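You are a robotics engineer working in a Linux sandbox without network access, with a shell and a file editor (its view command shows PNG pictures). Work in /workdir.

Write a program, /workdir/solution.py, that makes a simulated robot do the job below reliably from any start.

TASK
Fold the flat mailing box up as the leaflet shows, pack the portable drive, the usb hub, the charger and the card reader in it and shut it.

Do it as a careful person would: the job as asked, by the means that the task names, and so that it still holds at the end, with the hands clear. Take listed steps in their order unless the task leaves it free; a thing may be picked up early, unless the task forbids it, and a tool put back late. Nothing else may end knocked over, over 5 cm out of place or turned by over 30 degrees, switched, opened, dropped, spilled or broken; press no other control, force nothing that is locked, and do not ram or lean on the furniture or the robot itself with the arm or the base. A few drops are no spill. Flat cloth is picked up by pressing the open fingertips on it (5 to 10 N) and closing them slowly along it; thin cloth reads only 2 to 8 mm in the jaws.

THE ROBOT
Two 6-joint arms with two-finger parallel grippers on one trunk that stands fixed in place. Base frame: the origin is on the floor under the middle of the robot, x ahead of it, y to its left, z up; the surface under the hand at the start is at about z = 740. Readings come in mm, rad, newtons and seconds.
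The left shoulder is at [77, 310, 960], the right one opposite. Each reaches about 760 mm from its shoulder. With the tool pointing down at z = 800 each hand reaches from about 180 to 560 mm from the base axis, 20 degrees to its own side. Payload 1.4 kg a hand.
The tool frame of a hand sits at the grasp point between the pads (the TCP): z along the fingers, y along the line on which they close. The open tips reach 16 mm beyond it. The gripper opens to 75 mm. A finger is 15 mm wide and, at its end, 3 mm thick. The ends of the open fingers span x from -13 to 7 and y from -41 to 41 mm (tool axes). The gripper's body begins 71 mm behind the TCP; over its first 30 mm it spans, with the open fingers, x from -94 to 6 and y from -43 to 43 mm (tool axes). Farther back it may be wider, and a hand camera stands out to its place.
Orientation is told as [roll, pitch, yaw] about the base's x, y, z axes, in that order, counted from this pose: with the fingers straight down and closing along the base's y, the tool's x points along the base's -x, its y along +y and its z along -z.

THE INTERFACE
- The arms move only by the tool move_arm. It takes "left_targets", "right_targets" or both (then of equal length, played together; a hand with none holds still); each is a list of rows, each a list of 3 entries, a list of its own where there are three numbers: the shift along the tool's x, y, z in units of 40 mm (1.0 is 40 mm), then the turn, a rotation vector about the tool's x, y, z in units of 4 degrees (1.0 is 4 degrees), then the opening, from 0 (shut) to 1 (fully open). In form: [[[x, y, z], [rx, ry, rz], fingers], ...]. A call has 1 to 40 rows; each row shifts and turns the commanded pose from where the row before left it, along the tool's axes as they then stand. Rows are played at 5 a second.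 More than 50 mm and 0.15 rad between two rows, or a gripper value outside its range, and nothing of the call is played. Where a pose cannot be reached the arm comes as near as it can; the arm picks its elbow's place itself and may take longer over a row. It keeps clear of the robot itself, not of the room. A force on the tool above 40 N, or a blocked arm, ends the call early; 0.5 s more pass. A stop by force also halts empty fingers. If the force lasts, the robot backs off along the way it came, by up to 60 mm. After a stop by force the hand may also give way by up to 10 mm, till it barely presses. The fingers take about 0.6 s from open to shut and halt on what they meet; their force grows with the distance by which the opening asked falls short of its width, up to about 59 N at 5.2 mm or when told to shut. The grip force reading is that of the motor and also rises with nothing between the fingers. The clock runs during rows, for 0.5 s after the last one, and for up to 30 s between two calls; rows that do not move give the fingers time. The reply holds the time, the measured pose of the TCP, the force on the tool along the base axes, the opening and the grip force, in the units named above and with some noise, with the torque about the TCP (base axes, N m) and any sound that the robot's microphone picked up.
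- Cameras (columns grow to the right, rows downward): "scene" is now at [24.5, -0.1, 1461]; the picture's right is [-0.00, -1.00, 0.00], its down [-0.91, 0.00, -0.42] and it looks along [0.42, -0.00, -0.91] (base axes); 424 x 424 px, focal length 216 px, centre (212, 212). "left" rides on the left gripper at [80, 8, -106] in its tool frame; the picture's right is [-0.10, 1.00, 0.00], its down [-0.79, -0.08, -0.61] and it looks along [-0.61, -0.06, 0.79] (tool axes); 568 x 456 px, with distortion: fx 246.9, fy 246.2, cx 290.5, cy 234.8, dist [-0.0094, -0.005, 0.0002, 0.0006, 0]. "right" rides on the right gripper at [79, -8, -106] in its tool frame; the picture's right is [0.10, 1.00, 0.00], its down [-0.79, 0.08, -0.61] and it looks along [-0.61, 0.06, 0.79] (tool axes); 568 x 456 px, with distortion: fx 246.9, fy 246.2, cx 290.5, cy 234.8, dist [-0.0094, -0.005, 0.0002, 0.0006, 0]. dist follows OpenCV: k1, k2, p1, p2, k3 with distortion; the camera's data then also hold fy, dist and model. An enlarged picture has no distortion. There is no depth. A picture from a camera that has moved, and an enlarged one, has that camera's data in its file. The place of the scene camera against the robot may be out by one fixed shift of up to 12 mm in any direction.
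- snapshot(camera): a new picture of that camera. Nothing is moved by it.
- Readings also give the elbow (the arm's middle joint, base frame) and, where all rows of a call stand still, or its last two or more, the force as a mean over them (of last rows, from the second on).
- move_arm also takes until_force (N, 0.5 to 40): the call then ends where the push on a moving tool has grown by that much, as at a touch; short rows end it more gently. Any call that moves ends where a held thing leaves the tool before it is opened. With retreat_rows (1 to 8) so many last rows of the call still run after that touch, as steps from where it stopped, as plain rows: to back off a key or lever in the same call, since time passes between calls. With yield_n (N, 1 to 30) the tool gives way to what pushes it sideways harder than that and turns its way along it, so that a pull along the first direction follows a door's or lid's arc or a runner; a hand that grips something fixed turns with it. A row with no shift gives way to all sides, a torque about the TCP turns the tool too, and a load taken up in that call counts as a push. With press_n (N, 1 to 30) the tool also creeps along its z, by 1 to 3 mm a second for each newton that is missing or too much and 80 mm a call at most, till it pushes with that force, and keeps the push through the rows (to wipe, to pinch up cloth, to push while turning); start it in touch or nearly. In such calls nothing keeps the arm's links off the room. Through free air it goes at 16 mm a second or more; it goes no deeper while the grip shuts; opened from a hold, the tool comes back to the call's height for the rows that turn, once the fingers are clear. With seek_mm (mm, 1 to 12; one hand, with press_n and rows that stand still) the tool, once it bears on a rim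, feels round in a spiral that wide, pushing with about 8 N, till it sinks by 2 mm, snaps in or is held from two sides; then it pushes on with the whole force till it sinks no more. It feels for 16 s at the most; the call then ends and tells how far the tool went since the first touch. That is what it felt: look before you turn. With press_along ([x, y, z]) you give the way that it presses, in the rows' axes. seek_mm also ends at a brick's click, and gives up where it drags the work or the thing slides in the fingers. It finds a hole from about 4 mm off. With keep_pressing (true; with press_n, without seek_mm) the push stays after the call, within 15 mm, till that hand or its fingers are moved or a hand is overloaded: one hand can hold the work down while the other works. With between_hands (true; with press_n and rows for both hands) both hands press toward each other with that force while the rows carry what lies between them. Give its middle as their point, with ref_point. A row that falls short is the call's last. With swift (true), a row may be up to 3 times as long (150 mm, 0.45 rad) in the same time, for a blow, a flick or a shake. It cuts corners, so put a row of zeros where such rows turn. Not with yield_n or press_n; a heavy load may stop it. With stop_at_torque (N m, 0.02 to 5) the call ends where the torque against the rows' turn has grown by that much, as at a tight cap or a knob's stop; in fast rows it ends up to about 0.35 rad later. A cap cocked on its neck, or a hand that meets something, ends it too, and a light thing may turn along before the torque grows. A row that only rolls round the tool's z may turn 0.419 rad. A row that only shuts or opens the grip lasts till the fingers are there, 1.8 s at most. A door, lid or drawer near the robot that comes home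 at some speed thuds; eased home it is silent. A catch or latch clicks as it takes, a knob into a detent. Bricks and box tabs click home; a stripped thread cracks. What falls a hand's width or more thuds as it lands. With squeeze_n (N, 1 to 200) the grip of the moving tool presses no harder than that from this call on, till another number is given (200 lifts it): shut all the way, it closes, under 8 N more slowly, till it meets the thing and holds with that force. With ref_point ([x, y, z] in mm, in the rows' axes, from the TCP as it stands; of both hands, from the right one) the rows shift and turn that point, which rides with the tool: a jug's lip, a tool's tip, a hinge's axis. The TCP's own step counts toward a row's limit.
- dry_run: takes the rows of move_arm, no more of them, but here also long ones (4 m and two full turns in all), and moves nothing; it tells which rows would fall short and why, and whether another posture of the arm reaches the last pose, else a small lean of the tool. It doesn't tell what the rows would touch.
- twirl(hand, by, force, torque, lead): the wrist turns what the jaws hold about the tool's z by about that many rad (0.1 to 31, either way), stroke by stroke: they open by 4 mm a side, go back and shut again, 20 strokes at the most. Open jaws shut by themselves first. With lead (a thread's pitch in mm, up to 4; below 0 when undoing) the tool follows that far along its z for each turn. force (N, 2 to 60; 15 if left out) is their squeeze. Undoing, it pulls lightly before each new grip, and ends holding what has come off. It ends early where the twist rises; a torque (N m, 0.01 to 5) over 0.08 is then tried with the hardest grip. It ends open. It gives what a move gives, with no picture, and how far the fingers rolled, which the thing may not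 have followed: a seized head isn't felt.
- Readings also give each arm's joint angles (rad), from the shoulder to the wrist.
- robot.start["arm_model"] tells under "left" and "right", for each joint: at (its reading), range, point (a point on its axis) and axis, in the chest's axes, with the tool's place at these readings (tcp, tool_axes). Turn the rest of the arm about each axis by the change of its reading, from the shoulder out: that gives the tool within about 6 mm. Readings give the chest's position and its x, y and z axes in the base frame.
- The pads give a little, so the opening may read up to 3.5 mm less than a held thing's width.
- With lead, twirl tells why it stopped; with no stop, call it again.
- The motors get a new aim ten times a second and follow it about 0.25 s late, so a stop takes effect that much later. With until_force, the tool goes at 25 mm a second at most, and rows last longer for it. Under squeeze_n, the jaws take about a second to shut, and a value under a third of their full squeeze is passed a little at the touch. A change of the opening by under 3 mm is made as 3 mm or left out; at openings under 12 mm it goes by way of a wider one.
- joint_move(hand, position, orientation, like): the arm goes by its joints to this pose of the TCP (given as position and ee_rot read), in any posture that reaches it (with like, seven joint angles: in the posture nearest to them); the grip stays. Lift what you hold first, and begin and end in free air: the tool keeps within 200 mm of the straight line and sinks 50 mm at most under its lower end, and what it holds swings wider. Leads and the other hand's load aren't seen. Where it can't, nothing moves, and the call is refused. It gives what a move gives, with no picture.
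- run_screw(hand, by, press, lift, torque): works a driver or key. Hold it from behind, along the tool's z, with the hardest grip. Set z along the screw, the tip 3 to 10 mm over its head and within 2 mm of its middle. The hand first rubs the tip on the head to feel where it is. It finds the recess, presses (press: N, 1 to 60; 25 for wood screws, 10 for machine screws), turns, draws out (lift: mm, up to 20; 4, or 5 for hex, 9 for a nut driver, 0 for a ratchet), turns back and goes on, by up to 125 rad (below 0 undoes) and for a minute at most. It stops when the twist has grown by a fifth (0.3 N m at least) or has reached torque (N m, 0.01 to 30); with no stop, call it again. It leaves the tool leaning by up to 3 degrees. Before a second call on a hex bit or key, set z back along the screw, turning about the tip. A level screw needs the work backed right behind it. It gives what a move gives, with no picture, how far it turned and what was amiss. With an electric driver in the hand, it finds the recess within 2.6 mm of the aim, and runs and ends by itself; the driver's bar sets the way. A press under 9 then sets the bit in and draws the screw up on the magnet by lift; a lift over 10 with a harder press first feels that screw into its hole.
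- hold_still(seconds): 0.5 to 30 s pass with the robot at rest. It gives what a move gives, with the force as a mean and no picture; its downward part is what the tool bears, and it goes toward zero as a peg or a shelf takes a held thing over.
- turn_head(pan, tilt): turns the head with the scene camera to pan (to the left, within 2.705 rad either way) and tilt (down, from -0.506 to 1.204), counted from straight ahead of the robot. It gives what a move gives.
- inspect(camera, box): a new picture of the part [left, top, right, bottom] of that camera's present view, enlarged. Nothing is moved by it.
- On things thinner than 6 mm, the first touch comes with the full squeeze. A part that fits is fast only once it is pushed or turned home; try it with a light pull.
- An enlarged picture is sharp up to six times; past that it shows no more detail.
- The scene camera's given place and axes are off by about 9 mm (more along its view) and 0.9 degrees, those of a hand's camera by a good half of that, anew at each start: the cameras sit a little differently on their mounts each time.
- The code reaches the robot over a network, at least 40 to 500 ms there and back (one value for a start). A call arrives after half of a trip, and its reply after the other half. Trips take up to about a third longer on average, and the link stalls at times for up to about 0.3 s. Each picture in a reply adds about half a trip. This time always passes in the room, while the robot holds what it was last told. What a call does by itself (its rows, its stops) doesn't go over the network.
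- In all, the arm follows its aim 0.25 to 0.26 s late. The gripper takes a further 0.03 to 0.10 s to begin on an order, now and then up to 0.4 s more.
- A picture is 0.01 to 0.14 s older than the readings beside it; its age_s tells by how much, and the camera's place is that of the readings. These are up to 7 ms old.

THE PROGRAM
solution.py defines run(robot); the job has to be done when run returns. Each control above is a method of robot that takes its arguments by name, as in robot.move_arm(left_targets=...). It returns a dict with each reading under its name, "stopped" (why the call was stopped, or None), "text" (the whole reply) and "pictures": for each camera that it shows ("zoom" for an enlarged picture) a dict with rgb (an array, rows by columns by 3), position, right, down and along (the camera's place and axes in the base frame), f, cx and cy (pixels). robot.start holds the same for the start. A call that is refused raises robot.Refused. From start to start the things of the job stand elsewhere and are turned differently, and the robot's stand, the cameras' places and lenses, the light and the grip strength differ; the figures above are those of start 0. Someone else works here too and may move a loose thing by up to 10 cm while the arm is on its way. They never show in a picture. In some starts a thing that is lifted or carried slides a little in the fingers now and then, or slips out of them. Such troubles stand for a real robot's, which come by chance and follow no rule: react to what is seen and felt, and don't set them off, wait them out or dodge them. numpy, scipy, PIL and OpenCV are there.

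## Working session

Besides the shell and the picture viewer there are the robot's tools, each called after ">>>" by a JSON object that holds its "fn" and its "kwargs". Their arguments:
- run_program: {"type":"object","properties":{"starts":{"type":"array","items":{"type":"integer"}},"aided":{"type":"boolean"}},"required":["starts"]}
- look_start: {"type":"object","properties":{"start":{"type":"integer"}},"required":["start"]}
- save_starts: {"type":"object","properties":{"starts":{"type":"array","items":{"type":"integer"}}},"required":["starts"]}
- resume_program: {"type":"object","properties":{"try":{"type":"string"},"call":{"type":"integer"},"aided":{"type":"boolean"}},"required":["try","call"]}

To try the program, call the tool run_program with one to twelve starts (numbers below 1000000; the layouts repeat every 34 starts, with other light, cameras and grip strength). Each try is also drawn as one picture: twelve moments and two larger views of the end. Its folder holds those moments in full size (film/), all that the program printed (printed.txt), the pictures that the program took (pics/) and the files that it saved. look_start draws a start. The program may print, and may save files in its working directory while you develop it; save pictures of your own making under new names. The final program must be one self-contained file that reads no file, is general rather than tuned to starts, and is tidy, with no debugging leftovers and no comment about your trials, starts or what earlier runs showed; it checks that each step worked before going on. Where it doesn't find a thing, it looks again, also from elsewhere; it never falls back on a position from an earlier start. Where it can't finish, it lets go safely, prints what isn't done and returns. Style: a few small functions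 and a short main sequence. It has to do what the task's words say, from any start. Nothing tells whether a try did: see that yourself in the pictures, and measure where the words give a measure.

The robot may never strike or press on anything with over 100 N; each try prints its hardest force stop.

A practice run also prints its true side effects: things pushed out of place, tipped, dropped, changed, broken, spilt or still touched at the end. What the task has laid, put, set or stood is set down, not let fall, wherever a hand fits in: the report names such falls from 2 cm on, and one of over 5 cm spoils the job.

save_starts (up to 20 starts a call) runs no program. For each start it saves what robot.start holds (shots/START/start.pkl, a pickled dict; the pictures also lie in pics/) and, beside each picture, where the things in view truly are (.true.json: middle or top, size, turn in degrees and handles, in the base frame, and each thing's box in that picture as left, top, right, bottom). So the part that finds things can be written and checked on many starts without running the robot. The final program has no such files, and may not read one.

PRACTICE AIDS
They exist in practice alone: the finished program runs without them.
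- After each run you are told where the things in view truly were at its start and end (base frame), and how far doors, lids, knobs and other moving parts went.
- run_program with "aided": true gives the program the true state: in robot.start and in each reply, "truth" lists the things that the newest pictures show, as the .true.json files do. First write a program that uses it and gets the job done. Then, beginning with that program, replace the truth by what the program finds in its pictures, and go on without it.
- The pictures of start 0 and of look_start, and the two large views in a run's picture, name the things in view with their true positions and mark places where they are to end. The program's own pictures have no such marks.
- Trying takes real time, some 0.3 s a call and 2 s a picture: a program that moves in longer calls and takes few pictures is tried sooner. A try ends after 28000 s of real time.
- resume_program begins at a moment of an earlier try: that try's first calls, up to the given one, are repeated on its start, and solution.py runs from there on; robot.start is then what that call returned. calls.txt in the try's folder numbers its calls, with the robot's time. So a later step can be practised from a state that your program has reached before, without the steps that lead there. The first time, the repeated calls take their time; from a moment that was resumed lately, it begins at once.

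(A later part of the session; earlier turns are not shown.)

```bash
cd /workdir; ls; wc -l src/*; cat build.sh; cat src/f_hold.py
```

```text
__pycache__
build.sh
cal.py
cal0.pkl
cal9.pkl
coll.py
dev.py
dry.py
evalfit.py
evalitems.py
evalplan.py
ex.py
fake.py
fake2.py
harness.py
last.sh
lay.py
lib.py
mont.py
overs.py
pics
pr.sh
reach.py
replay.py
rp.sh
runs
shots
showfit.py
sol.py
solution.py
src
start0
steps.py
sub.py
sw.sh
t1.py
t10.py
t11.py
t2.py
t3.py
t4.py
t5.py
t6.py
t7.py
t8.py
t9.py
tmp
tv.py
vis.py
  139 src/a_base.py
  152 src/b_arm.py
  327 src/c_see.py
  183 src/d_rig.py
  180 src/e_calibrate.py
  135 src/f_hold.py
  251 src/g_tray.py
  349 src/h_items.py
  170 src/i_lid.py
   80 src/j_main.py
 1966 total
#!/bin/bash
cd /workdir; cat src/[a-z]_*.py > sol.py; python3 -m pyflakes sol.py 2>/dev/null; wc -l sol.py
# ------------------------------------------------------------------------------------ holding the box

SIDE_WALL = 101.6
RIM = 46.3


def leaning(side, lean, pitch, turn=0):
    """Axes of a hand that leans out to its own side, for a box that is turned by -turn."""
    return rot(UP, turn) @ tool(side * lean, pitch)


def reach_over(rig, side, point, force, lean, pitch, turn=0):
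    """Bring the shut fingers over a point, tilted otherwise if need be; give the aim that presses on it."""
    tilts = [leaning(side, *tilt, turn) for more in range(0, 21, 2)
             for tilt in ((lean + more, pitch - more), (lean, pitch + more))]
    corners = [TIP + np.clip(-10 * axes[2], -1, 1) * [7, 2.5, 0] for axes in tilts]
    aim = rig.first_reachable(side, [Aim(point, axes, 0, -force * UP, at) for axes, at in zip(tilts, corners)])
    rig.swing({side: aim.but(p=(*aim.p[:2], 64), F=NO_FORCE)})
    return aim


def hold_down(rig, side, *how):
    aim = reach_over(rig, side, *how)
    rig.move(side, aim.but(p=aim.p + 9 * UP, F=NO_FORCE))
    rig.move(side, aim.but(F=NO_FORCE), aim, step=10, force_step=4)


def lift_off(rig, side):
    rig.move(side, dict(F=NO_FORCE), vec(*rig.aim(side).p[:2], 80), force_step=5)


def raised(rig, side, aim, height):
    """An aim lifted by a height; where the wrist does not bend so far, the fingers tilt away from the robot."""
    above, across = aim.shifted(height * UP), rot(UP, -rig.box.place[2]) @ V
    tilted = (above.but(R=rot(across, -tilt) @ aim.R) for tilt in (0, 4, 8, 12))
    return next((option for option in tilted if rig.can(side, option)), above)


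def come_down(rig, side, aim, height=50):
    rig.swing({side: raised(rig, side, aim, height)})
    rig.move(side, aim, slack=13)


def touch_table(rig, side, aim, slide):
    """Set the shut fingers on the table and draw them a little along it; tell the height felt."""
    come_down(rig, side, aim.shifted(10 * UP), 60)
    rig.move(side, aim.p + 6 * UP, aim.p, dict(F=-4 * UP), aim.p + slide, step=2.5, force_step=1.4)
    return rig.tip(side)[2]


def wall_axes(side, angle):
    """The way up a side wall, and the way square to it into the box."""
    c, s = cos_sin(angle)
    return vec(0, side * c, s), vec(0, -side * s, c)


def side_grip(side, u=0, angle=84, height=22, pitch=-8):
    point = vec(u, side * SIDE_WALL, CARD / 2) + height * wall_axes(side, angle)[0]
    return Aim(point, leaning(side, 90 - angle, pitch), 38)


FRONT_GRIP = Aim((-68, -15, 28), tool(-24, yaw=90), 34)


def grip_wall(rig, side, aim, force=0):
    come_down(rig, side, aim)
    rig.move(side, dict(g=0))
    if not 1 < rig.opening(side) < 12:
        raise Trouble('the fingers missed the wall')
    rig.move(side, dict(F=-force * UP))


def release_wall(rig, side):
    loose = rig.aim(side).but(g=30, F=NO_FORCE)
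    rig.move(side, dict(F=NO_FORCE), *[loose] * 3, raised(rig, side, loose, 55))


def way_between(places, pivot=0):
    """Places of the box in small steps, with its point at u = pivot going straight from each to the next."""
    def moved(place, u):
        return place + rot(UP, place[2]) @ U * u

    ends = [moved(place, pivot) for place in places]
    counts = [int(max(norm((b - a)[:2]) / 12, abs(b - a)[2] / 4.5)) + 2 for a, b in zip(ends, ends[1:])]
    return [moved(step, -pivot) for a, b, n in zip(ends, ends[1:], counts) for step in np.linspace(a, b, n)[1:]]


def drag_blank(rig, way, devices):
    """Press on the flat blank with a fingertip of each hand, and take it along as much of a way as they can go."""
    start = rig.box.place

    def pulls(side, point, pitch):
        """Aims along the way, pushing against the table's friction, for as long as the hand reaches them."""
        track = np.array([placed(place, point) for place in (start, *way)])
        if any(norm((track[0] - place)[:2]) < 68 for place in devices):
            return []
        aims = (Aim(p, tool(15 * side, pitch), 0, 7 * (0.45 * step / max(norm(step), 0.1) - UP))
                for p, step in zip(track, np.gradient(track, axis=0)))
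        return itertools.takewhile(lambda aim: all(map(rig.arms[side].can, (aim, aim.shifted(80 * UP)))), aims)

    def stroke(u, slant, pitch):
        """Pairs of aims, for as long as the hands stay side by side."""
        across = rot(UP, slant - start[2]) @ V * 90
        pairs = zip(*(pulls(side, vec(u, 0, CARD) + side * across, pitch) for side in HANDS))
        return list(itertools.takewhile(lambda pair: pair[0].p[1] - pair[1].p[1] > 140, pairs))

    options = itertools.product((50, 0, 100, -25, -50, 150), (0, 18, -18, 36, -36), (-10, -25))
    pairs = max((stroke(*option) for option in options), key=len)
    if len(pairs) < 2:
        raise Trouble('the hands do not reach it')
    aims = {side: [aim.into(start) for aim in own] for side, own in zip(HANDS, zip(*pairs))}
    touch = {side: own[0].but(F=NO_FORCE) for side, own in aims.items()}
    rig.swing({side: aim.shifted(70 * UP) for side, aim in touch.items()})
    rig.move_both({side: [aim.shifted(10 * UP)] for side, aim in touch.items()})
    rig.move_both({side: [aim, dict(F=-7 * UP)] for side, aim in touch.items()}, step=5)
    rig.move_both({side: [*own, dict(F=-3 * UP)] for side, own in aims.items()}, step=9, slack=40)
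    rig.move_both({side: [dict(F=NO_FORCE), own[-1].p + 78 * UP] for side, own in aims.items()})
    rig.box.place = way[len(pairs) - 2]


def slide_box(rig, *goals):
    """Take the box by a wall that stands and slide it over the table."""
    way = way_between([rig.box.place, *map(np.array, goals)])
    grips = [(RIGHT, FRONT_GRIP)] if is_rolled(rig.box) else []
    grips += [(side, side_grip(side, u)) for u in (0, -30, 30) for side in HANDS if side_is_up(rig.box, side)]
    for side, grip in grips:
        if rig.can(side, grip, grip.shifted(50 * UP)) and all(rig.arms[side].can(grip.out_of(x)) for x in way):
            grip_wall(rig, side, grip)
            rig.play({side: rig.arms[side].commands([grip.but(g=0).out_of(place) for place in way])})
            rig.box.place = way[-1]
            release_wall(rig, side)
            return
    raise Trouble('no hand can slide the box')
```

```bash
cd /workdir; cat src/h_items.py; cat src/j_main.py
```

```text
# ------------------------------------------------------------------------------------ packing

HOVER, OVER_DEVICES, OVER_WALL = 90, 27, 53
# How far a device in the box may reach to the front, the back and the sides.
WITHIN_WALLS, CLEAR_OF_FLAPS, WELL_CLEAR = (72, 73, 105), (57, 70, 91), (52, 62, 86)


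def find_device(rig, device, view):
    """Look for a device in the scene camera's picture, then with each hand's camera."""
    place, score = device.find(view)
    if score > 0.3:
        close = rig.scene_view(placed(place, [(*corner, 0) for corner in rectangle(130, 130)]))
        close.table_colour = view.table_colour
        place, close_score = device.find(close, place)
        score = max(score, close_score)
    for side, x in itertools.product(HANDS, (280, 400)):
        if score < 0.5:
            rig.swing({side: Aim((x, 160 * side, TABLE + 140), tool(), 75).into(rig.box.place)})
            place, score = device.find(rig.hand_view(side))
            rig.park()
    if score < 0.5:
        raise GiveUp(f'finding the {device.name}')
    return place


def widened(mask, margin):
    return cv2.dilate(np.uint8(mask), np.ones((2 * margin // CELL + 1,) * 2, np.uint8)) > 0


def hand_points(aim):
    balls = hand_balls(aim.g)
    return aim.p + (balls[:, :3] - aim.at) @ aim.R.T, balls[:, 3]


class Table:
    """Where the devices are, where the table is bare and ends on the right, and where other things stand on it."""

    def __init__(self, rig):
        view = rig.scene_view(table_corners())
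        self.places = {device: find_device(rig, device, view) for device in DEVICES}
        shown = {device: from_above(view, view.cover([device.solid(place)], view.light.shape), 0, 0)
                 for device, place in self.places.items()}
        self.hidden = {device: widened(mask, 8) for device, mask in shown.items()}
        hue, blue, light = (cv2.blur(from_above(view, view.tones[..., k], 0, 9), (3, 3)) for k in range(3))
        self.bare = (abs(hue) < 0.05) & (abs(blue) < 0.055) & (light > -0.4)
        near = (GRID[:, 0, 0] > 260) & (GRID[:, 0, 0] < 480)
        self.edge = GRID[0, np.argmax(self.bare[near].mean(0) > 0.3), 1]
        self.bare &= GRID[..., 1] >= self.edge
        strange = ((blue > 0.13) | (blue < -0.45) | (hue > 0.4)) & (light < 2)
        self.clutter = np.float32(strange & ~widened(sum(shown.values()), 12))

    def lies_in(self, device, area):
        return np.any(area & device.mask(self.places[device]))

    def brushes(self, aim):
        """How much of a hand comes down among the other things."""
        points, radii = hand_points(aim)
        depth = np.clip(1 - (points[:, 2] - radii - TABLE) / 92, 0, 1)
        return sample(self.clutter, (points - GRID[0, 0])[:, 1::-1] / CELL, 0) @ depth

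    def spots(self, rig, device, area):
        """Handy bare places outside an area where a device has room however it is turned, the nearest first."""
        free = np.uint8((self.bare | self.hidden[device]) & ~widened(area, 4))
        room = CELL * cv2.distanceTransform(free, cv2.DIST_L2, 5) - np.hypot(device.length, device.width) / 2
        front = min(rig.box.place[0] - 100, *(place[0] for place in self.places.values()))
        handy = np.min([np.linalg.norm((GRID - arm.base)[..., :2], axis=-1) for arm in rig.arms.values()], 0) < 470
        points, place = GRID[::3, ::3][((room > 4) & handy & (GRID[..., 0] > front))[::3, ::3]], self.places[device]
        points = sorted(points, key=lambda point: norm((point - place)[:2]))
        return [vec(x, y, place[2] + turn) for x, y, _ in points[:150:3] for turn in (0, -40, 40, -80, 80)]


def is_inside(box, device, place, room=WITHIN_WALLS):
    u, v, _ = seen_from(box.place, device.solid(place)).T
    return np.all(vec(-min(u), max(u), max(abs(v))) < room)


def slots(box, device, place):
    """Places across the box for a device that now lies at a place, its own slot first."""
    turn = (box.place[2] - place[2]) % 180 - 90
    shifts = sorted(itertools.product(range(-24, 25, 4), repeat=2), key=norm)
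    goals = [vec(*placed(box.place, (*np.add(device.slot, shift), 0))[:2], place[2] + option)
             for shift in shifts for option in (turn, turn - np.copysign(180, turn))]
    return [goal for goal in goals if is_inside(box, device, goal, WELL_CLEAR)]


def carry_legs(box, device, start, goal):
    """Legs of (x, y, yaw, height) for a device: low all the way, but for where it crosses the box's wall."""
    stops = [(*start, 0), (*start, OVER_DEVICES), (*goal, OVER_DEVICES), (*goal, 0)]
    if is_inside(box, device, start):
        stops = np.add(stops, (0, 0, 0, CARD))
    elif is_inside(box, device, goal):
        gate = (*placed(box.place, np.copysign(170, seen_from(box.place, start)[1]) * V)[:2], goal[2])
        stops[2:] = (*gate, OVER_DEVICES), (*gate, OVER_WALL), (*goal, OVER_WALL), (*goal, CARD)
    stops = np.array(stops)
    counts = [int(max(norm((b - a)[:2]) / 22, abs(b - a)[2] / 5.9, abs(b - a)[3] / 12)) + 2
              for a, b in zip(stops, stops[1:])]
    return [np.linspace(a, b, count) for a, b, count in zip(stops, stops[1:], counts)]


def holding(grip, place, height=0):
    return grip.shifted(height * UP).out_of(place)


class Move:
    """Plans and makes one move of a device, with the hand and the device clear of the box and the others."""

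    def __init__(self, rig, table, device, tries=0, box=None):
        self.rig, self.table, self.device, self.tries, self.box = rig, table, device, tries, box or rig.box
        self.start, walls = table.places[device], self.box.points()
        self.in_box = is_inside(self.box, device, self.start)
        others = [other.points(place) for other, place in table.places.items() if other != device]
        self.obstacles = cKDTree(np.concatenate([walls[walls[:, 2] > TABLE + 6], *others]))

    def hand_fits(self, side, aim):
        points, radii = hand_points(aim)
        return (self.rig.arms[side].can(aim, 0.08) and min(points[:, 2] - radii) > TABLE
                and min(self.obstacles.query(points)[0] - radii) > 0)

    def can_come_down(self, side, grip, place):
        return all(self.hand_fits(side, holding(grip, place, height)) for height in (0, 30, 60, HOVER))

    def clears_body(self, side, first, *aims):
        """Whether a hand keeps off the robot's body as it comes down to the first aim and goes on to the others."""
        return self.rig.clears_body(side, [first.but(g=75).shifted(HOVER * UP), first.shifted(45 * UP), first, *aims])

    def device_fits(self, stop):
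        return self.obstacles.query(self.device.points(stop) + stop[3] * UP)[0].min() > 4.5

    def grips(self):
        """Hands and aims in the device's frame for taking it, the most upright and the least hemmed in first."""
        def cost(side, grip):
            return (np.arccos(-grip.R[2, 2]) * 6 + abs(grip.p[0]) / 6 + self.table.brushes(grip.out_of(self.start))
                    + norm((self.start - self.rig.arms[side].base)[:2]) / 50)

        opening = min(self.device.width + (12 if self.in_box else 22), 75)
        options = [(side, Aim((along, 0, 4 + abs(pitch) / 8), tool(0, pitch, turn), opening, at=(-3, 0, 16)))
                   for side in HANDS for turn in (0, 180) for pitch in range(-30, 31, 10) for along in (0, -12, 12)]
        options = sorted((option for option in options if self.can_come_down(*option, self.start)),
                         key=lambda option: cost(*option))
        return [(side, grip) for side, grip in options[:14] if self.clears_body(side, holding(grip, self.start))]

    def plan(self, goals):
        """A hand, a grip and the first of the goals that the device can be carried to, or None."""
        grips = self.grips()
        for goal in goals if grips else ():
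            legs = carry_legs(self.box, self.device, self.start, goal)
            stops = np.concatenate(legs[1:])[::-1]
            turns = [leg[k] for leg in legs for k in (0, len(leg) // 2)] + [stops[0], (*goal, HOVER)]
            for side, grip in grips if all(map(self.device_fits, stops[:-2])) else ():
                held = grip.but(g=self.device.width + 5)
                if (self.table.brushes(holding(held, goal)) < 1 and self.hand_fits(side, holding(held, goal, HOVER))
                        and all(self.hand_fits(side, holding(held, stop, stop[3])) for stop in stops)
                        and self.clears_body(side, *[holding(held, stop, stop[3]) for stop in turns])):
                    return side, grip, goal
        return None

    def hover(self, side, grip):
        self.rig.park(-side)
        self.rig.swing({side: holding(grip.but(g=75), self.start, HOVER).into(self.box.place)})

    def look_closely(self, side, grip):
        """Check with the hand's camera that the device is still at its place, and tell that place more exactly.

        After two tries the scene camera's word is taken for it.
        """
        self.hover(side, grip)
        seen, score = self.device.find(self.rig.hand_view(side), self.start)
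        if score > 0.4 and norm((seen - self.start)[:2]) < 15 and abs(seen[2] - self.start[2]) < 25:
            return seen
        if self.tries < 2:
            raise Trouble('it is not where it was')
        return self.start

    def carry(self, side, grip, goal):
        """Take the device to a goal and set it down; if something is in the way, it goes back to where it lay."""
        def aims(stops, opening=0):
            return [holding(grip.but(g=opening), stop, stop[3]).into(self.box.place) for stop in stops]

        rig, legs, way_back = self.rig, carry_legs(self.box, self.device, self.start, goal), []
        self.hover(side, grip)
        rig.move(side, *aims([(*self.start, 60), (*self.start, 30)], grip.g))
        rig.move(side, *aims(legs[0][:1], grip.g), step=10, slack=8)
        rig.move(side, dict(g=0))
        if abs(rig.opening(side) - self.device.width) > 6 and abs(rig.opening(side) - self.device.height) > 3:
            raise Trouble('the fingers missed it')
        for leg in legs:
            rig.move(side, *aims(leg[1:]), slack=99)
            way_back = [*leg[::-1], *way_back]
            if norm(rig.aim(side).p - rig.tip(side)) > 9:
                rig.move(side, *aims(way_back))
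                break
        rig.move(side, dict(F=-2 * UP))
        rig.move(side, *[dict(g=rig.opening(side) + 7)] * 3, dict(F=NO_FORCE))
        rig.move(side, rig.aim(side).p + HOVER * UP, step=18)

    def handier_place(self, side, area):
        """A place that the device can be slid to over bare table, out of an area and easier to take it from."""
        device, start = self.device, self.start
        free, handy = self.table.bare | self.table.hidden[device], vec(380, 240 * side, start[2])
        shifts = [rot(UP, angle) @ U * length for angle in range(0, 360, 15) for length in (30, 60, 90, 120)]
        goals = [start + shift for shift in shifts if np.sum(device.mask(start, start + shift) & ~free) < 8]
        crowded = 3 * area + widened(self.table.clutter, 28)
        return min(goals, key=lambda place: norm(place - handy) + np.sum(device.mask(place) * crowded), default=start)

    def ways_to_draw(self, goal, sides):
        """Yield hands, with their aims in the device's frame for touching it and for pulling it to a goal.

        It is pressed behind its middle, so that it does not tip; fingers that slant much hook its far edge.
        """
        start, device = self.start, self.device
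        way = seen_from(start, frame(goal)[0]) / max(norm((goal - start)[:2]), 1)
        edge = 1 / max(*abs(way[:2]) / (device.length / 2, device.width / 2), 0.01)
        holds = [*[(pitch, 7, 0, 8) for pitch in (0, -15, 15, -30, 30)], (-40, 7, 0, 7),
                 (-46, edge + 6, 6, 4), (-53, edge + 6, 6, 4), (-46, 9, 0, 6.3), (-46, 2, 0, 6.3)]
        for side, (pitch, behind, below, force), turn in itertools.product(sides, holds, (0, 45, -45, 90, -90)):
            x, y, _ = start - self.rig.arms[side].base
            axes = tool(0, pitch, np.degrees(np.arctan2(y, x)) - start[2] + turn)
            touch = Aim((device.height - below) * UP - behind * way, axes, at=(np.clip(-pitch, -7, 7), 0, 16))
            pull = touch.but(F=force * (0.54 * way - UP))
            aims = [holding(aim, place) for aim, place in ((touch, start), (pull, start), (pull, goal), (touch, goal))]
            if (self.can_come_down(side, touch, start) and self.can_come_down(side, touch, goal)
                    and self.rig.arms[side].can(aims[1], 0.03) and self.clears_body(side, *aims)):
                yield side, touch, pull

    def draw(self, area):
        """Press on the device and slide it: in the box to its slot, else to a handier place."""
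        rig, device, start = self.rig, self.device, self.start
        side = LEFT if start[1] > self.box.place[1] else RIGHT
        goal = vec(*slots(self.box, device, start)[0][:2], start[2]) if self.in_box else self.handier_place(side, area)
        ways = list(itertools.islice(self.ways_to_draw(goal, (side, -side)), self.tries // 2 + 1))
        if not ways:
            raise Trouble('no hand reaches it')
        side, touch, pull = ways[-1]
        self.look_closely(side, touch)
        first, last = holding(touch, start).into(self.box.place), holding(pull, goal).into(self.box.place)
        rig.move(side, *[first.shifted(height * UP) for height in (60, 40, 20, 10)])
        rig.move(side, first, dict(F=last.F * UP), step=5)
        rig.move(side, dict(F=last.F), last, step=10, slack=50)
        rig.move(side, dict(F=-3 * UP), dict(F=NO_FORCE), last.p + HOVER * UP)

    def make(self, goals, area=False):
        """Carry the device to one of the goals; where that cannot be done, or keeps failing, draw it nearer."""
        def act():
            plan = self.tries % 4 < 3 and self.plan(goals)
            if plan:
                self.start = self.look_closely(*plan[:2])
                plan = self.plan(goals)
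            return self.carry(*plan) if plan else self.draw(area)

        attempt(self.rig, f'moving the {self.device.name}', act)


def lies_badly(box):
    """Whether the blank is turned too far, or lies too near the robot, to have a side wall folded where it is."""
    is_flat = not any(side_is_up(box, side) for side in HANDS)
    return is_flat and (abs(box.place[2]) > 32 or min(placed(box.place, [147 * V, -147 * V])[:, 0]) < 265)


@dataclass
class Work:
    """Where the box is to be folded, the side wall to begin with, and the point that it turns about on its way."""
    place: np.ndarray
    first: int
    pivot: float

    def way(self, box):
        """A blank that lies badly is drawn in as it turns, to keep it off the leaflet."""
        way = way_between([box.place, self.place], self.pivot)
        far = [max(placed(place, [(u, v, 0) for u, v in mirrored(BLANK)])[:, 0]) for place in way]
        return [place - lies_badly(box) * max(0, x - max(far[-1], far[0] - 6 * (k + 1))) * U
                for k, (place, x) in enumerate(zip(way, far))]

    def area(self, box):
        """Mask of the table that the box and the fingers need, from where the box is now."""
        parts = [(place, mirrored(BLANK)) for place in (box.place, *self.way(box))]
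        parts += [(self.place, rectangle(50, 70) + at) for at in ((183, -135), (-135, -125), (10, -147 * self.first))]
        if not side_is_up(box, self.first):
            parts += [(self.place if lies_badly(box) else box.place, rectangle(50, 70) + (10, 147 * self.first))]
        return widened(sum(grid_mask(placed(place, [(u, v, 0) for u, v in outline])) for place, outline in parts), 4)


def choose_work(rig):
    """A work place in good reach that has few devices in its way."""
    table, box = Table(rig), rig.box
    first = min(HANDS, key=lambda side: norm(placed(box.place, 147 * side * V) - rig.arms[side].base))

    def cost(work):
        area = work.area(box)
        blocked = sum(table.lies_in(device, area) for device in DEVICES)
        cluttered = np.sum(table.clutter * area * (GRID[..., 0] > 230)) / 50
        return blocked + cluttered + norm((work.place - box.place)[:2]) / 200

    yaws = [yaw for yaw in (-360, 0, 360) if abs(yaw - box.place[2]) < 215]
    xs, pivots = ((351, 371), range(0, 121, 30)) if lies_badly(box) else ((351, 371, 391), [0])
    work = min((Work(vec(x, y, yaw), first, pivot) for x in xs for y in range(-100, 26, 25)
                if x - y <= 451 and y > min(table.edge + 170, 0) for yaw in yaws for pivot in pivots), key=cost)
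    box.place[2], work.place[2] = box.place[2] - work.place[2], 0
    return work


def seats(box, place):
    """Places on the flat blank's flaps for a device that now lies at a place, the nearest first."""
    points = placed(box.place, list(itertools.product((108, -108), (-70, 70, 0), [0])))
    return [vec(x, y, place[2] + turn) for x, y, _ in sorted(points, key=lambda point: norm((point - place)[:2]))
            for turn in (0, -40, 40, -80, 80)]


def clear_way(rig, work, turning=False):
    """Move aside the devices that lie in the way, and fetch those that could not be packed from where they lie.

    While the blank is being turned, a device that finds no room on the table may ride on it.
    """
    tray = Box(work.place, TRAY | {'back': 38, ('back ear', LEFT): 90, ('back ear', RIGHT): 90})
    tries = dict.fromkeys(DEVICES, 0)

    def is_amiss(device):
        place = table.places[device]
        if turning:
            return table.lies_in(device, area) and norm((seats(rig.box, place)[0] - place)[:2]) > 20
        goals = slots(tray, device, place)[:2]
        return table.lies_in(device, area) or not Move(rig, table, device, box=tray).plan(goals)

    while True:
        table, area = Table(rig), work.area(rig.box)
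        amiss = [device for device in DEVICES if tries[device] < 4 and is_amiss(device)]
        if not amiss:
            return table
        device = min(amiss, key=tries.get)
        goals = table.spots(rig, device, area) + seats(rig.box, table.places[device]) * turning
        Move(rig, table, device, tries[device]).make(goals, widened(area, 8))
        tries[device] += 1


def pack(rig):
    """Put the devices in the box, till a picture shows them all inside and out of the flaps' way."""
    tries = dict.fromkeys(DEVICES, 0)
    while True:
        table = Table(rig)
        left = [device for device, place in table.places.items()
                if not is_inside(rig.box, device, place, CLEAR_OF_FLAPS if tries[device] < 5 else WITHIN_WALLS)]
        if not left:
            return
        device = min(left, key=lambda device: tries[device] // 3)
        if tries[device] == 9:
            raise GiveUp('packing the ' + ' and the '.join(device.name for device in left))
        Move(rig, table, device, tries[device]).make(slots(rig.box, device, table.places[device]))
        tries[device] += 1


# ------------------------------------------------------------------------------------ the job

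ROOMY, TURNING = vec(345, -10, 0), vec(345, 25, -45)


def ensure(rig, what, is_done, act, unknown=(), tries=4):
    """Do a step and look at its result; do it again if it did not work."""
    for _ in range(tries):
        if not is_done():
            attempt(rig, what, act, unknown)
    if not is_done():
        raise GiveUp(what)


def is_at(box, place, distance=12, angle=5):
    return norm((box.place - place)[:2]) < distance and abs(box.place[2] - place[2]) < angle


def keep_at(rig, *way):
    ensure(rig, 'sliding the box into place', lambda: is_at(rig.box, way[-1]), lambda: slide_box(rig, *way))


def straighten_blank(rig, work):
    def stroke():
        table = clear_way(rig, work, turning=True)
        drag_blank(rig, work.way(rig.box), list(table.places.values()))
    ensure(rig, 'turning the flat box', lambda: is_at(rig.box, work.place, 25, 10), stroke, tries=7)


def fold_tray(rig, work):
    """Steps 1 to 6 of the leaflet."""
    box, folds = rig.box, rig.box.folds
    if lies_badly(box):
        straighten_blank(rig, work)
    for side in (work.first, -work.first):
        clear_way(rig, work)
        ensure(rig, 'folding the side walls up', lambda: folds['side', side] > 76, lambda: fold_side(rig, side),
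               [('side', side), ('front ear', side), ('back ear', side)], 6)
        clear_way(rig, work)
        keep_at(rig, work.place)
    for side in HANDS:
        ears = [('front ear', side), ('back ear', side)]
        ensure(rig, 'folding the ears in', lambda: all(ear_is_in(box, *ear) for ear in ears),
               lambda: fold_ears(rig, side), [*ears, ('side', side)])
        keep_at(rig, work.place)
    ensure(rig, 'folding the front wall up', lambda: folds['front'] > 18, lambda: raise_front(rig), ['front'])
    keep_at(rig, work.place)
    ensure(rig, 'rolling the inner wall over', lambda: is_rolled(box), lambda: roll_front(rig), WALLS)
    folds |= TRAY
    clear_way(rig, work)
    ensure(rig, 'folding the back wall up', lambda: folds['back'] > 28, lambda: raise_back(rig), ['back', 'lid'])


def shut_box(rig):
    """Steps 7 and 8 of the leaflet; for the tuck, the lid is turned to the right, with table to spare beyond it."""
    folds, turned = rig.box.folds, vec(380, max(60, Table(rig).edge + 320), -90)
    keep_at(rig, ROOMY)
    ensure(rig, 'laying the lid back', lambda: folds['back'] < 22, lambda: lay_lid_back(rig), ['back', 'lid'])
    for side in HANDS:
        ensure(rig, 'folding the lid wings', lambda: folds['wing', side] > 86, lambda: fold_wing(rig, side),
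               [('wing', side), 'back'])
    keep_at(rig, TURNING, turned)
    ensure(rig, 'folding the tuck flap', lambda: folds['tuck'] > 36, lambda: fold_tuck(rig), ['tuck', 'back'])
    ensure(rig, 'shutting the lid', lambda: lid_angle(rig.box) > 176, lambda: close_box(rig), ['back', 'lid'], 5)


def run(robot):
    rig = Rig(robot)
    stages = {'finding the box': lambda: calibrate(rig),
              'folding the tray': lambda: fold_tray(rig, choose_work(rig)),
              'packing the devices': lambda: pack(rig),
              'shutting the box': lambda: shut_box(rig)}
    for done, stage in enumerate(stages.values()):
        try:
            stage()
        except Exception as reason:
            print(f'Gave up at: {reason}. Not done: {", ".join(list(stages)[done:])}.')
            rig.let_go()
            return
    print('The box is folded, packed and shut.')
```

```bash
cd /workdir; cat src/b_arm.py src/d_rig.py
```

```text
# ------------------------------------------------------------------------------------ the arms

LOW = vec(-2.5, -1.536, 0.45, -1.536, -1.536, -2.059)
HIGH = vec(2.5, 2.059, 3.054, 1.536, 1.536, 2.059)
STIFFNESS = vec(80, 80, 80, 10, 10, 10) * 1000
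FRICTION = np.radians([0.25, 0.7, 0.5, 0.35, 0.35, 0.3])
LINKS = (((20, 0, 0), V, 0), ((0, 0, 264), V, -90), ((245, 0, 60), V, -90),
         ((0, 0, -74), U, 0), ((0, 0, 0), UP, 0))
WRIST = vec(-44, 0, -166.3)
SHOULDER_PLATE = (163, 843)
# Likely size of an arm's errors: joint zeros, base shift and turn, camera shift and turn, sag.
ERROR_SIZE = np.r_[2, 2, 2, 6, 6, 6, 30, 30, 30, 1, 1, 1, 5, 5, 6, 0.8, 0.8, 0.8,
                   0.01, 0.15, 0.3, 1, 1, 1]


@lru_cache(maxsize=64)
def hand_balls(opening):
    """Balls (x, y, z, radius in tool axes) that outline the fingers, their body and the camera."""
    finger = [(x, opening / 2 + 1.5 + 0.1 * back, 15 - back, 2.5 + 0.1 * back)
              for back in range(0, 81, 10) for x in np.linspace(4, -5 - back, 2 + back // 15)]
    body = [(x, y, -80, 9) for x in np.linspace(-86, -2, 6) for y in (7, 22, 37)]
    half = np.array(finger + body)
    return np.r_[half, half * [1, -1, 1, 1], [(82, 0, -108, 25), (45, 0, -130, 12)]]


class Arm:
    """Kinematics of one arm, the errors of its readings, and what it was last told."""

    def __init__(self, side, start):
        self.side, self.name = side, HANDS[side]
        self.base = vec(*start['chest position']) + vec(60, 300 * side, 0)
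        self.errors = np.zeros(len(ERROR_SIZE))
        self.mount = View(start['pictures'][self.name]).pose_in(*self.read(start))
        self.take_up(start, start[self.name + '_opening'])

    def read(self, reply):
        axes = Rotation.from_euler('xyz', reply[self.name + '_ee_rot']).as_matrix() @ DOWN
        return vec(*reply[self.name + '_position']), axes

    def take_up(self, reply, opening):
        """Go on from the measured pose."""
        self.told = (*self.read(reply), min(opening, 75))
        self.rest_at(self.joints(*self.read(reply)))

    def rest_at(self, joints):
        p, axes = self.true_pose(joints)
        self.aim = Aim(p + axes @ TIP, axes, self.told[2])
        self.last, self.drag = joints, np.zeros(6)

    def chain(self, joints):
        """Tool place, tool axes, joint points and joint axes."""
        p, turned = self.base, rot(UP, np.degrees(joints[0]))
        points, axes = [p], [UP]
        for (offset, axis, zero), angle in zip(LINKS, np.degrees(joints[1:])):
            p = p + turned @ offset
            points.append(p)
            axes.append(turned @ axis)
            turned = turned @ rot(axis, angle + zero)
        return p + turned @ WRIST, turned @ DOWN, np.array(points), np.array(axes)

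    def joints(self, p, axes):
        """Joint angles for a tool pose; beyond reach the elbow comes out past its end."""
        wrist = p - axes @ DOWN @ WRIST - self.base
        swing = np.arctan2(wrist[1], wrist[0])
        hand = rot(UP, -np.degrees(swing)) @ axes @ DOWN
        pitch = np.arctan2(hand[0, 2], hand[2, 2])
        x, z = np.hypot(*wrist[:2]) - 20 + 74 * np.sin(pitch), wrist[2] + 74 * np.cos(pitch)
        upper, fore = 264, np.hypot(245, 60)
        bend = np.arccos(np.clip((x * x + z * z - upper ** 2 - fore ** 2) / (2 * upper * fore), -1, 1))
        lift = np.arctan2(x, z) - np.arctan2(fore * np.sin(bend), upper + fore * np.cos(bend))
        elbow = bend + np.arctan2(60, 245)
        return vec(swing, lift, elbow, pitch - lift - elbow + np.pi,
                   np.arcsin(np.clip(-hand[1, 2], -1, 1)), np.arctan2(hand[1, 0], hand[1, 1]))

    def load(self, joints):
        """Gravity's torque on each joint (N m), less its usual value."""
        p, hand, points, axes = self.chain(joints)
        middles = [*(points[1:4] + points[2:5]) / 2, points[4] + 10 * hand[:, 2],
                   p + hand @ vec(-30, 0, -95)]
        levers = np.array(middles)[:, None] - points
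        torques = (axes[:, 0] * levers[..., 1] - axes[:, 1] * levers[..., 0]) * np.tri(5, 6, 1)
        return -9.81e-3 * vec(1.4, 1.0, 0.45, 0.4, 0.75) @ torques - vec(0, 10, 5, 0, 0, 0)

    def true_pose(self, joints, errors=None, load=None):
        """Where the tool really is when the motors read these angles."""
        errors = self.errors if errors is None else errors
        load = self.load(joints) if load is None else load
        p, axes = self.chain(joints + np.radians(errors[:6] + errors[18:] * load))[:2]
        middle, skew = vec(400, 0, TABLE), rot(errors[9:12])
        return middle + skew @ (p - middle) + errors[6:9], skew @ axes

    def true_mount(self, errors=None):
        errors = self.errors if errors is None else errors
        return self.mount[0] + errors[12:15], rot(errors[15:18]) @ self.mount[1]

    def true_camera(self, joints, errors=None, load=None):
        (p, axes), (at, looks) = self.true_pose(joints, errors, load), self.true_mount(errors)
        return p + axes @ at, axes @ looks

    def solve(self, aim):
        """Motor angles that put the hand at an aim, and how far beyond them its force lies."""
        middle, skew = vec(400, 0, TABLE), rot(self.errors[9:12])
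        p = middle + skew.T @ (aim.p - aim.R @ aim.at - middle - self.errors[6:9])
        true = self.joints(p, skew.T @ aim.R)
        joints = true - np.radians(self.errors[:6] + self.errors[18:] * self.load(true))
        p, hand, points, axes = self.chain(joints)
        give = np.cross(axes, p + hand @ aim.at - points) @ aim.F / STIFFNESS
        room = min(np.min([joints - LOW, HIGH - joints, joints + give - LOW, HIGH - joints - give]),
                   true[2] - LOW[2])
        return joints, give, room

    def can(self, aim, spare=0.06, gap=0):
        """Whether the joints reach an aim with the hand a gap clear of the robot's shoulder plate."""
        joints, give, room = self.solve(aim)
        if room < spare:
            return False
        (p, axes), balls = self.chain(joints + give)[:2], hand_balls(aim.g)
        x, _, z = (p + balls[:, :3] @ axes.T).T - balls[:, 3] - gap
        return not np.any((x < SHOULDER_PLATE[0]) & (z < SHOULDER_PLATE[1]))

    def commands(self, way):
        """Poses to tell for a row of aims, making up for the joints' softness and friction."""
        solved = [self.solve(aim) for aim in way]
        if min(room for _, _, room in solved) < 0.02:
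            raise Trouble(f'the {self.name} hand cannot reach')
        poses = []
        for aim, (joints, give, _) in zip(way, solved):
            self.drag = np.clip(self.drag + 4 * (joints - self.last), -FRICTION, FRICTION)
            self.last, self.aim = joints, aim
            poses.append((*self.chain(joints + give + self.drag)[:2], aim.g))
        return poses

    def swing(self, joints, opening):
        """Poses to tell for going straight by the joints."""
        start = self.joints(*self.told[:2])
        travel = norm(self.chain(joints)[0] - self.told[0])
        count = int(max(np.abs(joints - start).max() / 0.08, travel / 38)) + 1
        return [(*self.chain(start + (joints - start) * (k + 1) / count)[:2], opening)
                for k in range(count)]

    def rows(self, poses, step=48, turn=8.4):
        """Rows of move_arm through poses, each with the pose that it ends in."""
        rows, (p, axes, _) = [], self.told
        for goal, goal_axes, opening in poses:
            for aim in interpolate(Aim(p, axes), [Aim(goal, goal_axes)], step, turn):
                row = [(axes.T @ (aim.p - p) / 40).tolist(), (turn_between(axes, aim.R) / 4).tolist(),
                       float(np.clip(opening / 75, 0, 1))]
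                p, axes = aim.p, aim.R
                rows.append((row, (p, axes, opening)))
        return rows


# ------------------------------------------------------------------------------------ the robot

WORLD = vec(0, 0, 0)


class Rig:
    """The robot and the box. Aims are told in the box frame unless another place is given."""

    def __init__(self, robot):
        self.robot, self.reply = robot, robot.start
        self.arms = {side: Arm(side, robot.start) for side in HANDS}
        self.box = Box(WORLD)
        self.scene = View(robot.start['pictures']['scene'])
        self.scene_fix = np.zeros(3), np.eye(3)
        self.clicks = 0

    def joints(self, side):
        return self.arms[side].joints(*self.arms[side].read(self.reply))

    def opening(self, side):
        return self.reply[HANDS[side] + '_opening']

    def aim(self, side):
        return self.arms[side].aim.into(self.box.place)

    def tip(self, side):
        """Where the aimed point of a hand has got to."""
        p, axes = self.arms[side].true_pose(self.joints(side))
        return seen_from(self.box.place, p + axes @ self.arms[side].aim.at)

    def can(self, side, *aims):
        return all(self.arms[side].can(aim.out_of(self.box.place)) for aim in aims)

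    def clears_body(self, side, aims):
        """Whether a way through aims in the base frame is clear of the robot's body; near it, the robot is asked."""
        arm = self.arms[side]
        if all(arm.can(aim, 0, 45) for aim in aims):
            return True
        joints = [sum(arm.solve(aim.shifted(-3 * U))[:2]) for aim in aims]
        poses = arm.swing(joints[0], aims[0].g)[-28:] + [(*arm.chain(j)[:2], aim.g) for j, aim in zip(joints, aims)]
        rows = [row for row, _ in arm.rows(poses, 900, 180)]
        return 'body' not in self.robot.dry_run(**{arm.name + '_targets': rows})['text']

    def first_reachable(self, side, aims, rise=60):
        for aim in aims:
            way = aim.but(p=aim.p + rise * UP, F=NO_FORCE), aim
            if self.can(side, *way) and self.clears_body(side, [aim.out_of(self.box.place) for aim in way]):
                return aim
        raise Trouble(f'the {HANDS[side]} hand cannot reach')

    def play(self, poses, **options):
        """Move hands through poses; one that has fewer rows waits at its last."""
        rows = {side: self.arms[side].rows(own) for side, own in poses.items()}
        count = max(map(len, rows.values()))
        for own in rows.values():
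            (_, _, fingers), end = own[-1]
            own += [([[0, 0, 0], [0, 0, 0], fingers], end)] * (count - len(own))
        for first in range(0, count, 40):
            targets = {}
            for side, own in rows.items():
                targets[HANDS[side] + '_targets'] = [row for row, _ in own[first:first + 40]]
                self.arms[side].told = own[first:first + 40][-1][1]
            self.reply = self.robot.move_arm(**targets, **options)
            self.clicks += self.reply['text'].count('click')
            halted = [arm for arm in self.arms.values()
                      if self.reply['stopped'] or f'{arm.name} hand out of reach' in self.reply['text']]
            for arm in halted:
                arm.take_up(self.reply, arm.told[2])
            if halted:
                raise Trouble(self.reply['stopped'] or 'a pose was out of reach')

    def move_both(self, goals, step=30, turn=6, force_step=2.5, slack=25, **options):
        """Take each hand through its goals, all in the same time."""
        ways = {side: interpolate(self.aim(side), own, step, turn, force_step) for side, own in goals.items()}
        count = max(map(len, ways.values()))
        ways = {side: [way[(k * len(way) - 1) // count].out_of(self.box.place) for k in range(1, count + 1)]
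                for side, way in ways.items()}
        self.play({side: self.arms[side].commands(way) for side, way in ways.items()}, **options)
        for side in goals:
            if norm(self.aim(side).p - self.tip(side)) > slack:
                raise Trouble(f'the {HANDS[side]} hand is not where it should be')

    def move(self, side, *goals, **options):
        self.move_both({side: goals}, **options)

    def swing_joints(self, goals):
        """Go by the joints, through free air; goals are pairs of joint angles and opening."""
        self.play({side: self.arms[side].swing(*goal) for side, goal in goals.items()})
        for side, (joints, _) in goals.items():
            self.arms[side].rest_at(joints)

    def swing(self, aims):
        solved = {side: self.arms[side].solve(aim.out_of(self.box.place)) for side, aim in aims.items()}
        if min(room for _, _, room in solved.values()) < 0.02:
            raise Trouble('a hand cannot reach')
        self.swing_joints({side: (solved[side][0], aim.g) for side, aim in aims.items()})
        for side, aim in aims.items():
            self.arms[side].aim = aim.out_of(self.box.place)

    def park(self, *sides):
        """Take the hands out of the scene camera's way."""
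        goals = {}
        for side in sides or HANDS:
            arm, home = self.arms[side], vec(250, 390 * side, 985)
            if norm(arm.told[0] - home) > 1:
                goals[side] = arm.joints(home, tool(yaw=20 * side)), arm.told[2]
        if goals:
            self.swing_joints(goals)

    def set_down(self, side):
        """Lower a hand that grips something till it touches."""
        p, axes = self.arms[side].read(self.reply)
        if self.arms[side].told[2] == 0 and self.opening(side) > 1.5:
            with suppress(Trouble):
                self.play({side: [(p - depth * UP, axes, 0) for depth in range(0, 66, 5)]}, until_force=6)

    def let_go(self):
        """Set down what is held, open the grip, draw back along the fingers and make the commands known again."""
        for side, arm in self.arms.items():
            self.set_down(side)
            p, axes = arm.read(self.reply)
            width = self.opening(side)
            opening = arm.told[2] if width < 1.5 else 75 if width < 20 else min(75, width + 12)
            back = p - 50 * axes[:, 2]
            way = [(p, axes, opening)] * 4 + [(back, axes, opening), (back + 70 * UP, axes, opening)]
            if p[2] < TABLE + 200:
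                with suppress(Trouble):
                    self.play({side: way}, squeeze_n=200)
            with suppress(self.robot.Refused):
                self.reply = self.robot.joint_move(
                    hand=arm.name, position=self.reply[arm.name + '_position'],
                    orientation=self.reply[arm.name + '_ee_rot'], like=self.reply[arm.name + '_joint angles'])
            arm.take_up(self.reply, opening)
        with suppress(Trouble):
            self.park()

    def scene_view(self, points=None):
        """A picture of the scene camera, enlarged to the points if any are given."""
        self.park()
        if points is None:
            view = self.scene = View(self.robot.snapshot(camera='scene')['pictures']['scene'])
        else:
            pixels, size = self.scene.project(points), len(self.scene.light)
            half = min(np.ptp(pixels, axis=0).max() / 2 + 12, size / 2)
            middle = np.clip((pixels.min(0) + pixels.max(0)) / 2, half, size - half)
            part = [int(x) for x in (*(middle - half), *(middle + half))]
            view = View(self.robot.inspect(camera='scene', box=part)['pictures']['zoom'])
        view.camera = view.camera[0] + self.scene_fix[0], self.scene_fix[1] @ view.camera[1]
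        return view

    def hand_view(self, side):
        self.reply = self.robot.hold_still(seconds=0.5)
        view = View(self.robot.snapshot(camera=HANDS[side])['pictures'][HANDS[side]])
        view.camera = self.arms[side].true_camera(self.joints(side))
        return view

    def look(self, *unknown):
        """Find the box again, and the angles of the creases named."""
        for wide in (False, True, False, False):
            before = Box(self.box.place, self.box.folds)
            view = self.scene_view(table_corners() if wide else np.concatenate(self.box.solids()))
            if self.box.fit(view, unknown, wide) < 0.45:
                self.box.place = before.place
                self.box.folds |= before.folds
            elif norm(self.box.place - before.place) < 25:
                return view
        raise GiveUp('finding the box')


def table_corners():
    return np.array(list(itertools.product((200, 700), (-410, 410), [TABLE])))


def attempt(rig, what, act, unknown=()):
    """Try a step, let go if it goes wrong, and look at the box afterwards."""
    try:
        act()
    except (Trouble, rig.robot.Refused) as trouble:
        print(f'{what}: {trouble}')
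        rig.let_go()
    rig.look(*unknown)
```

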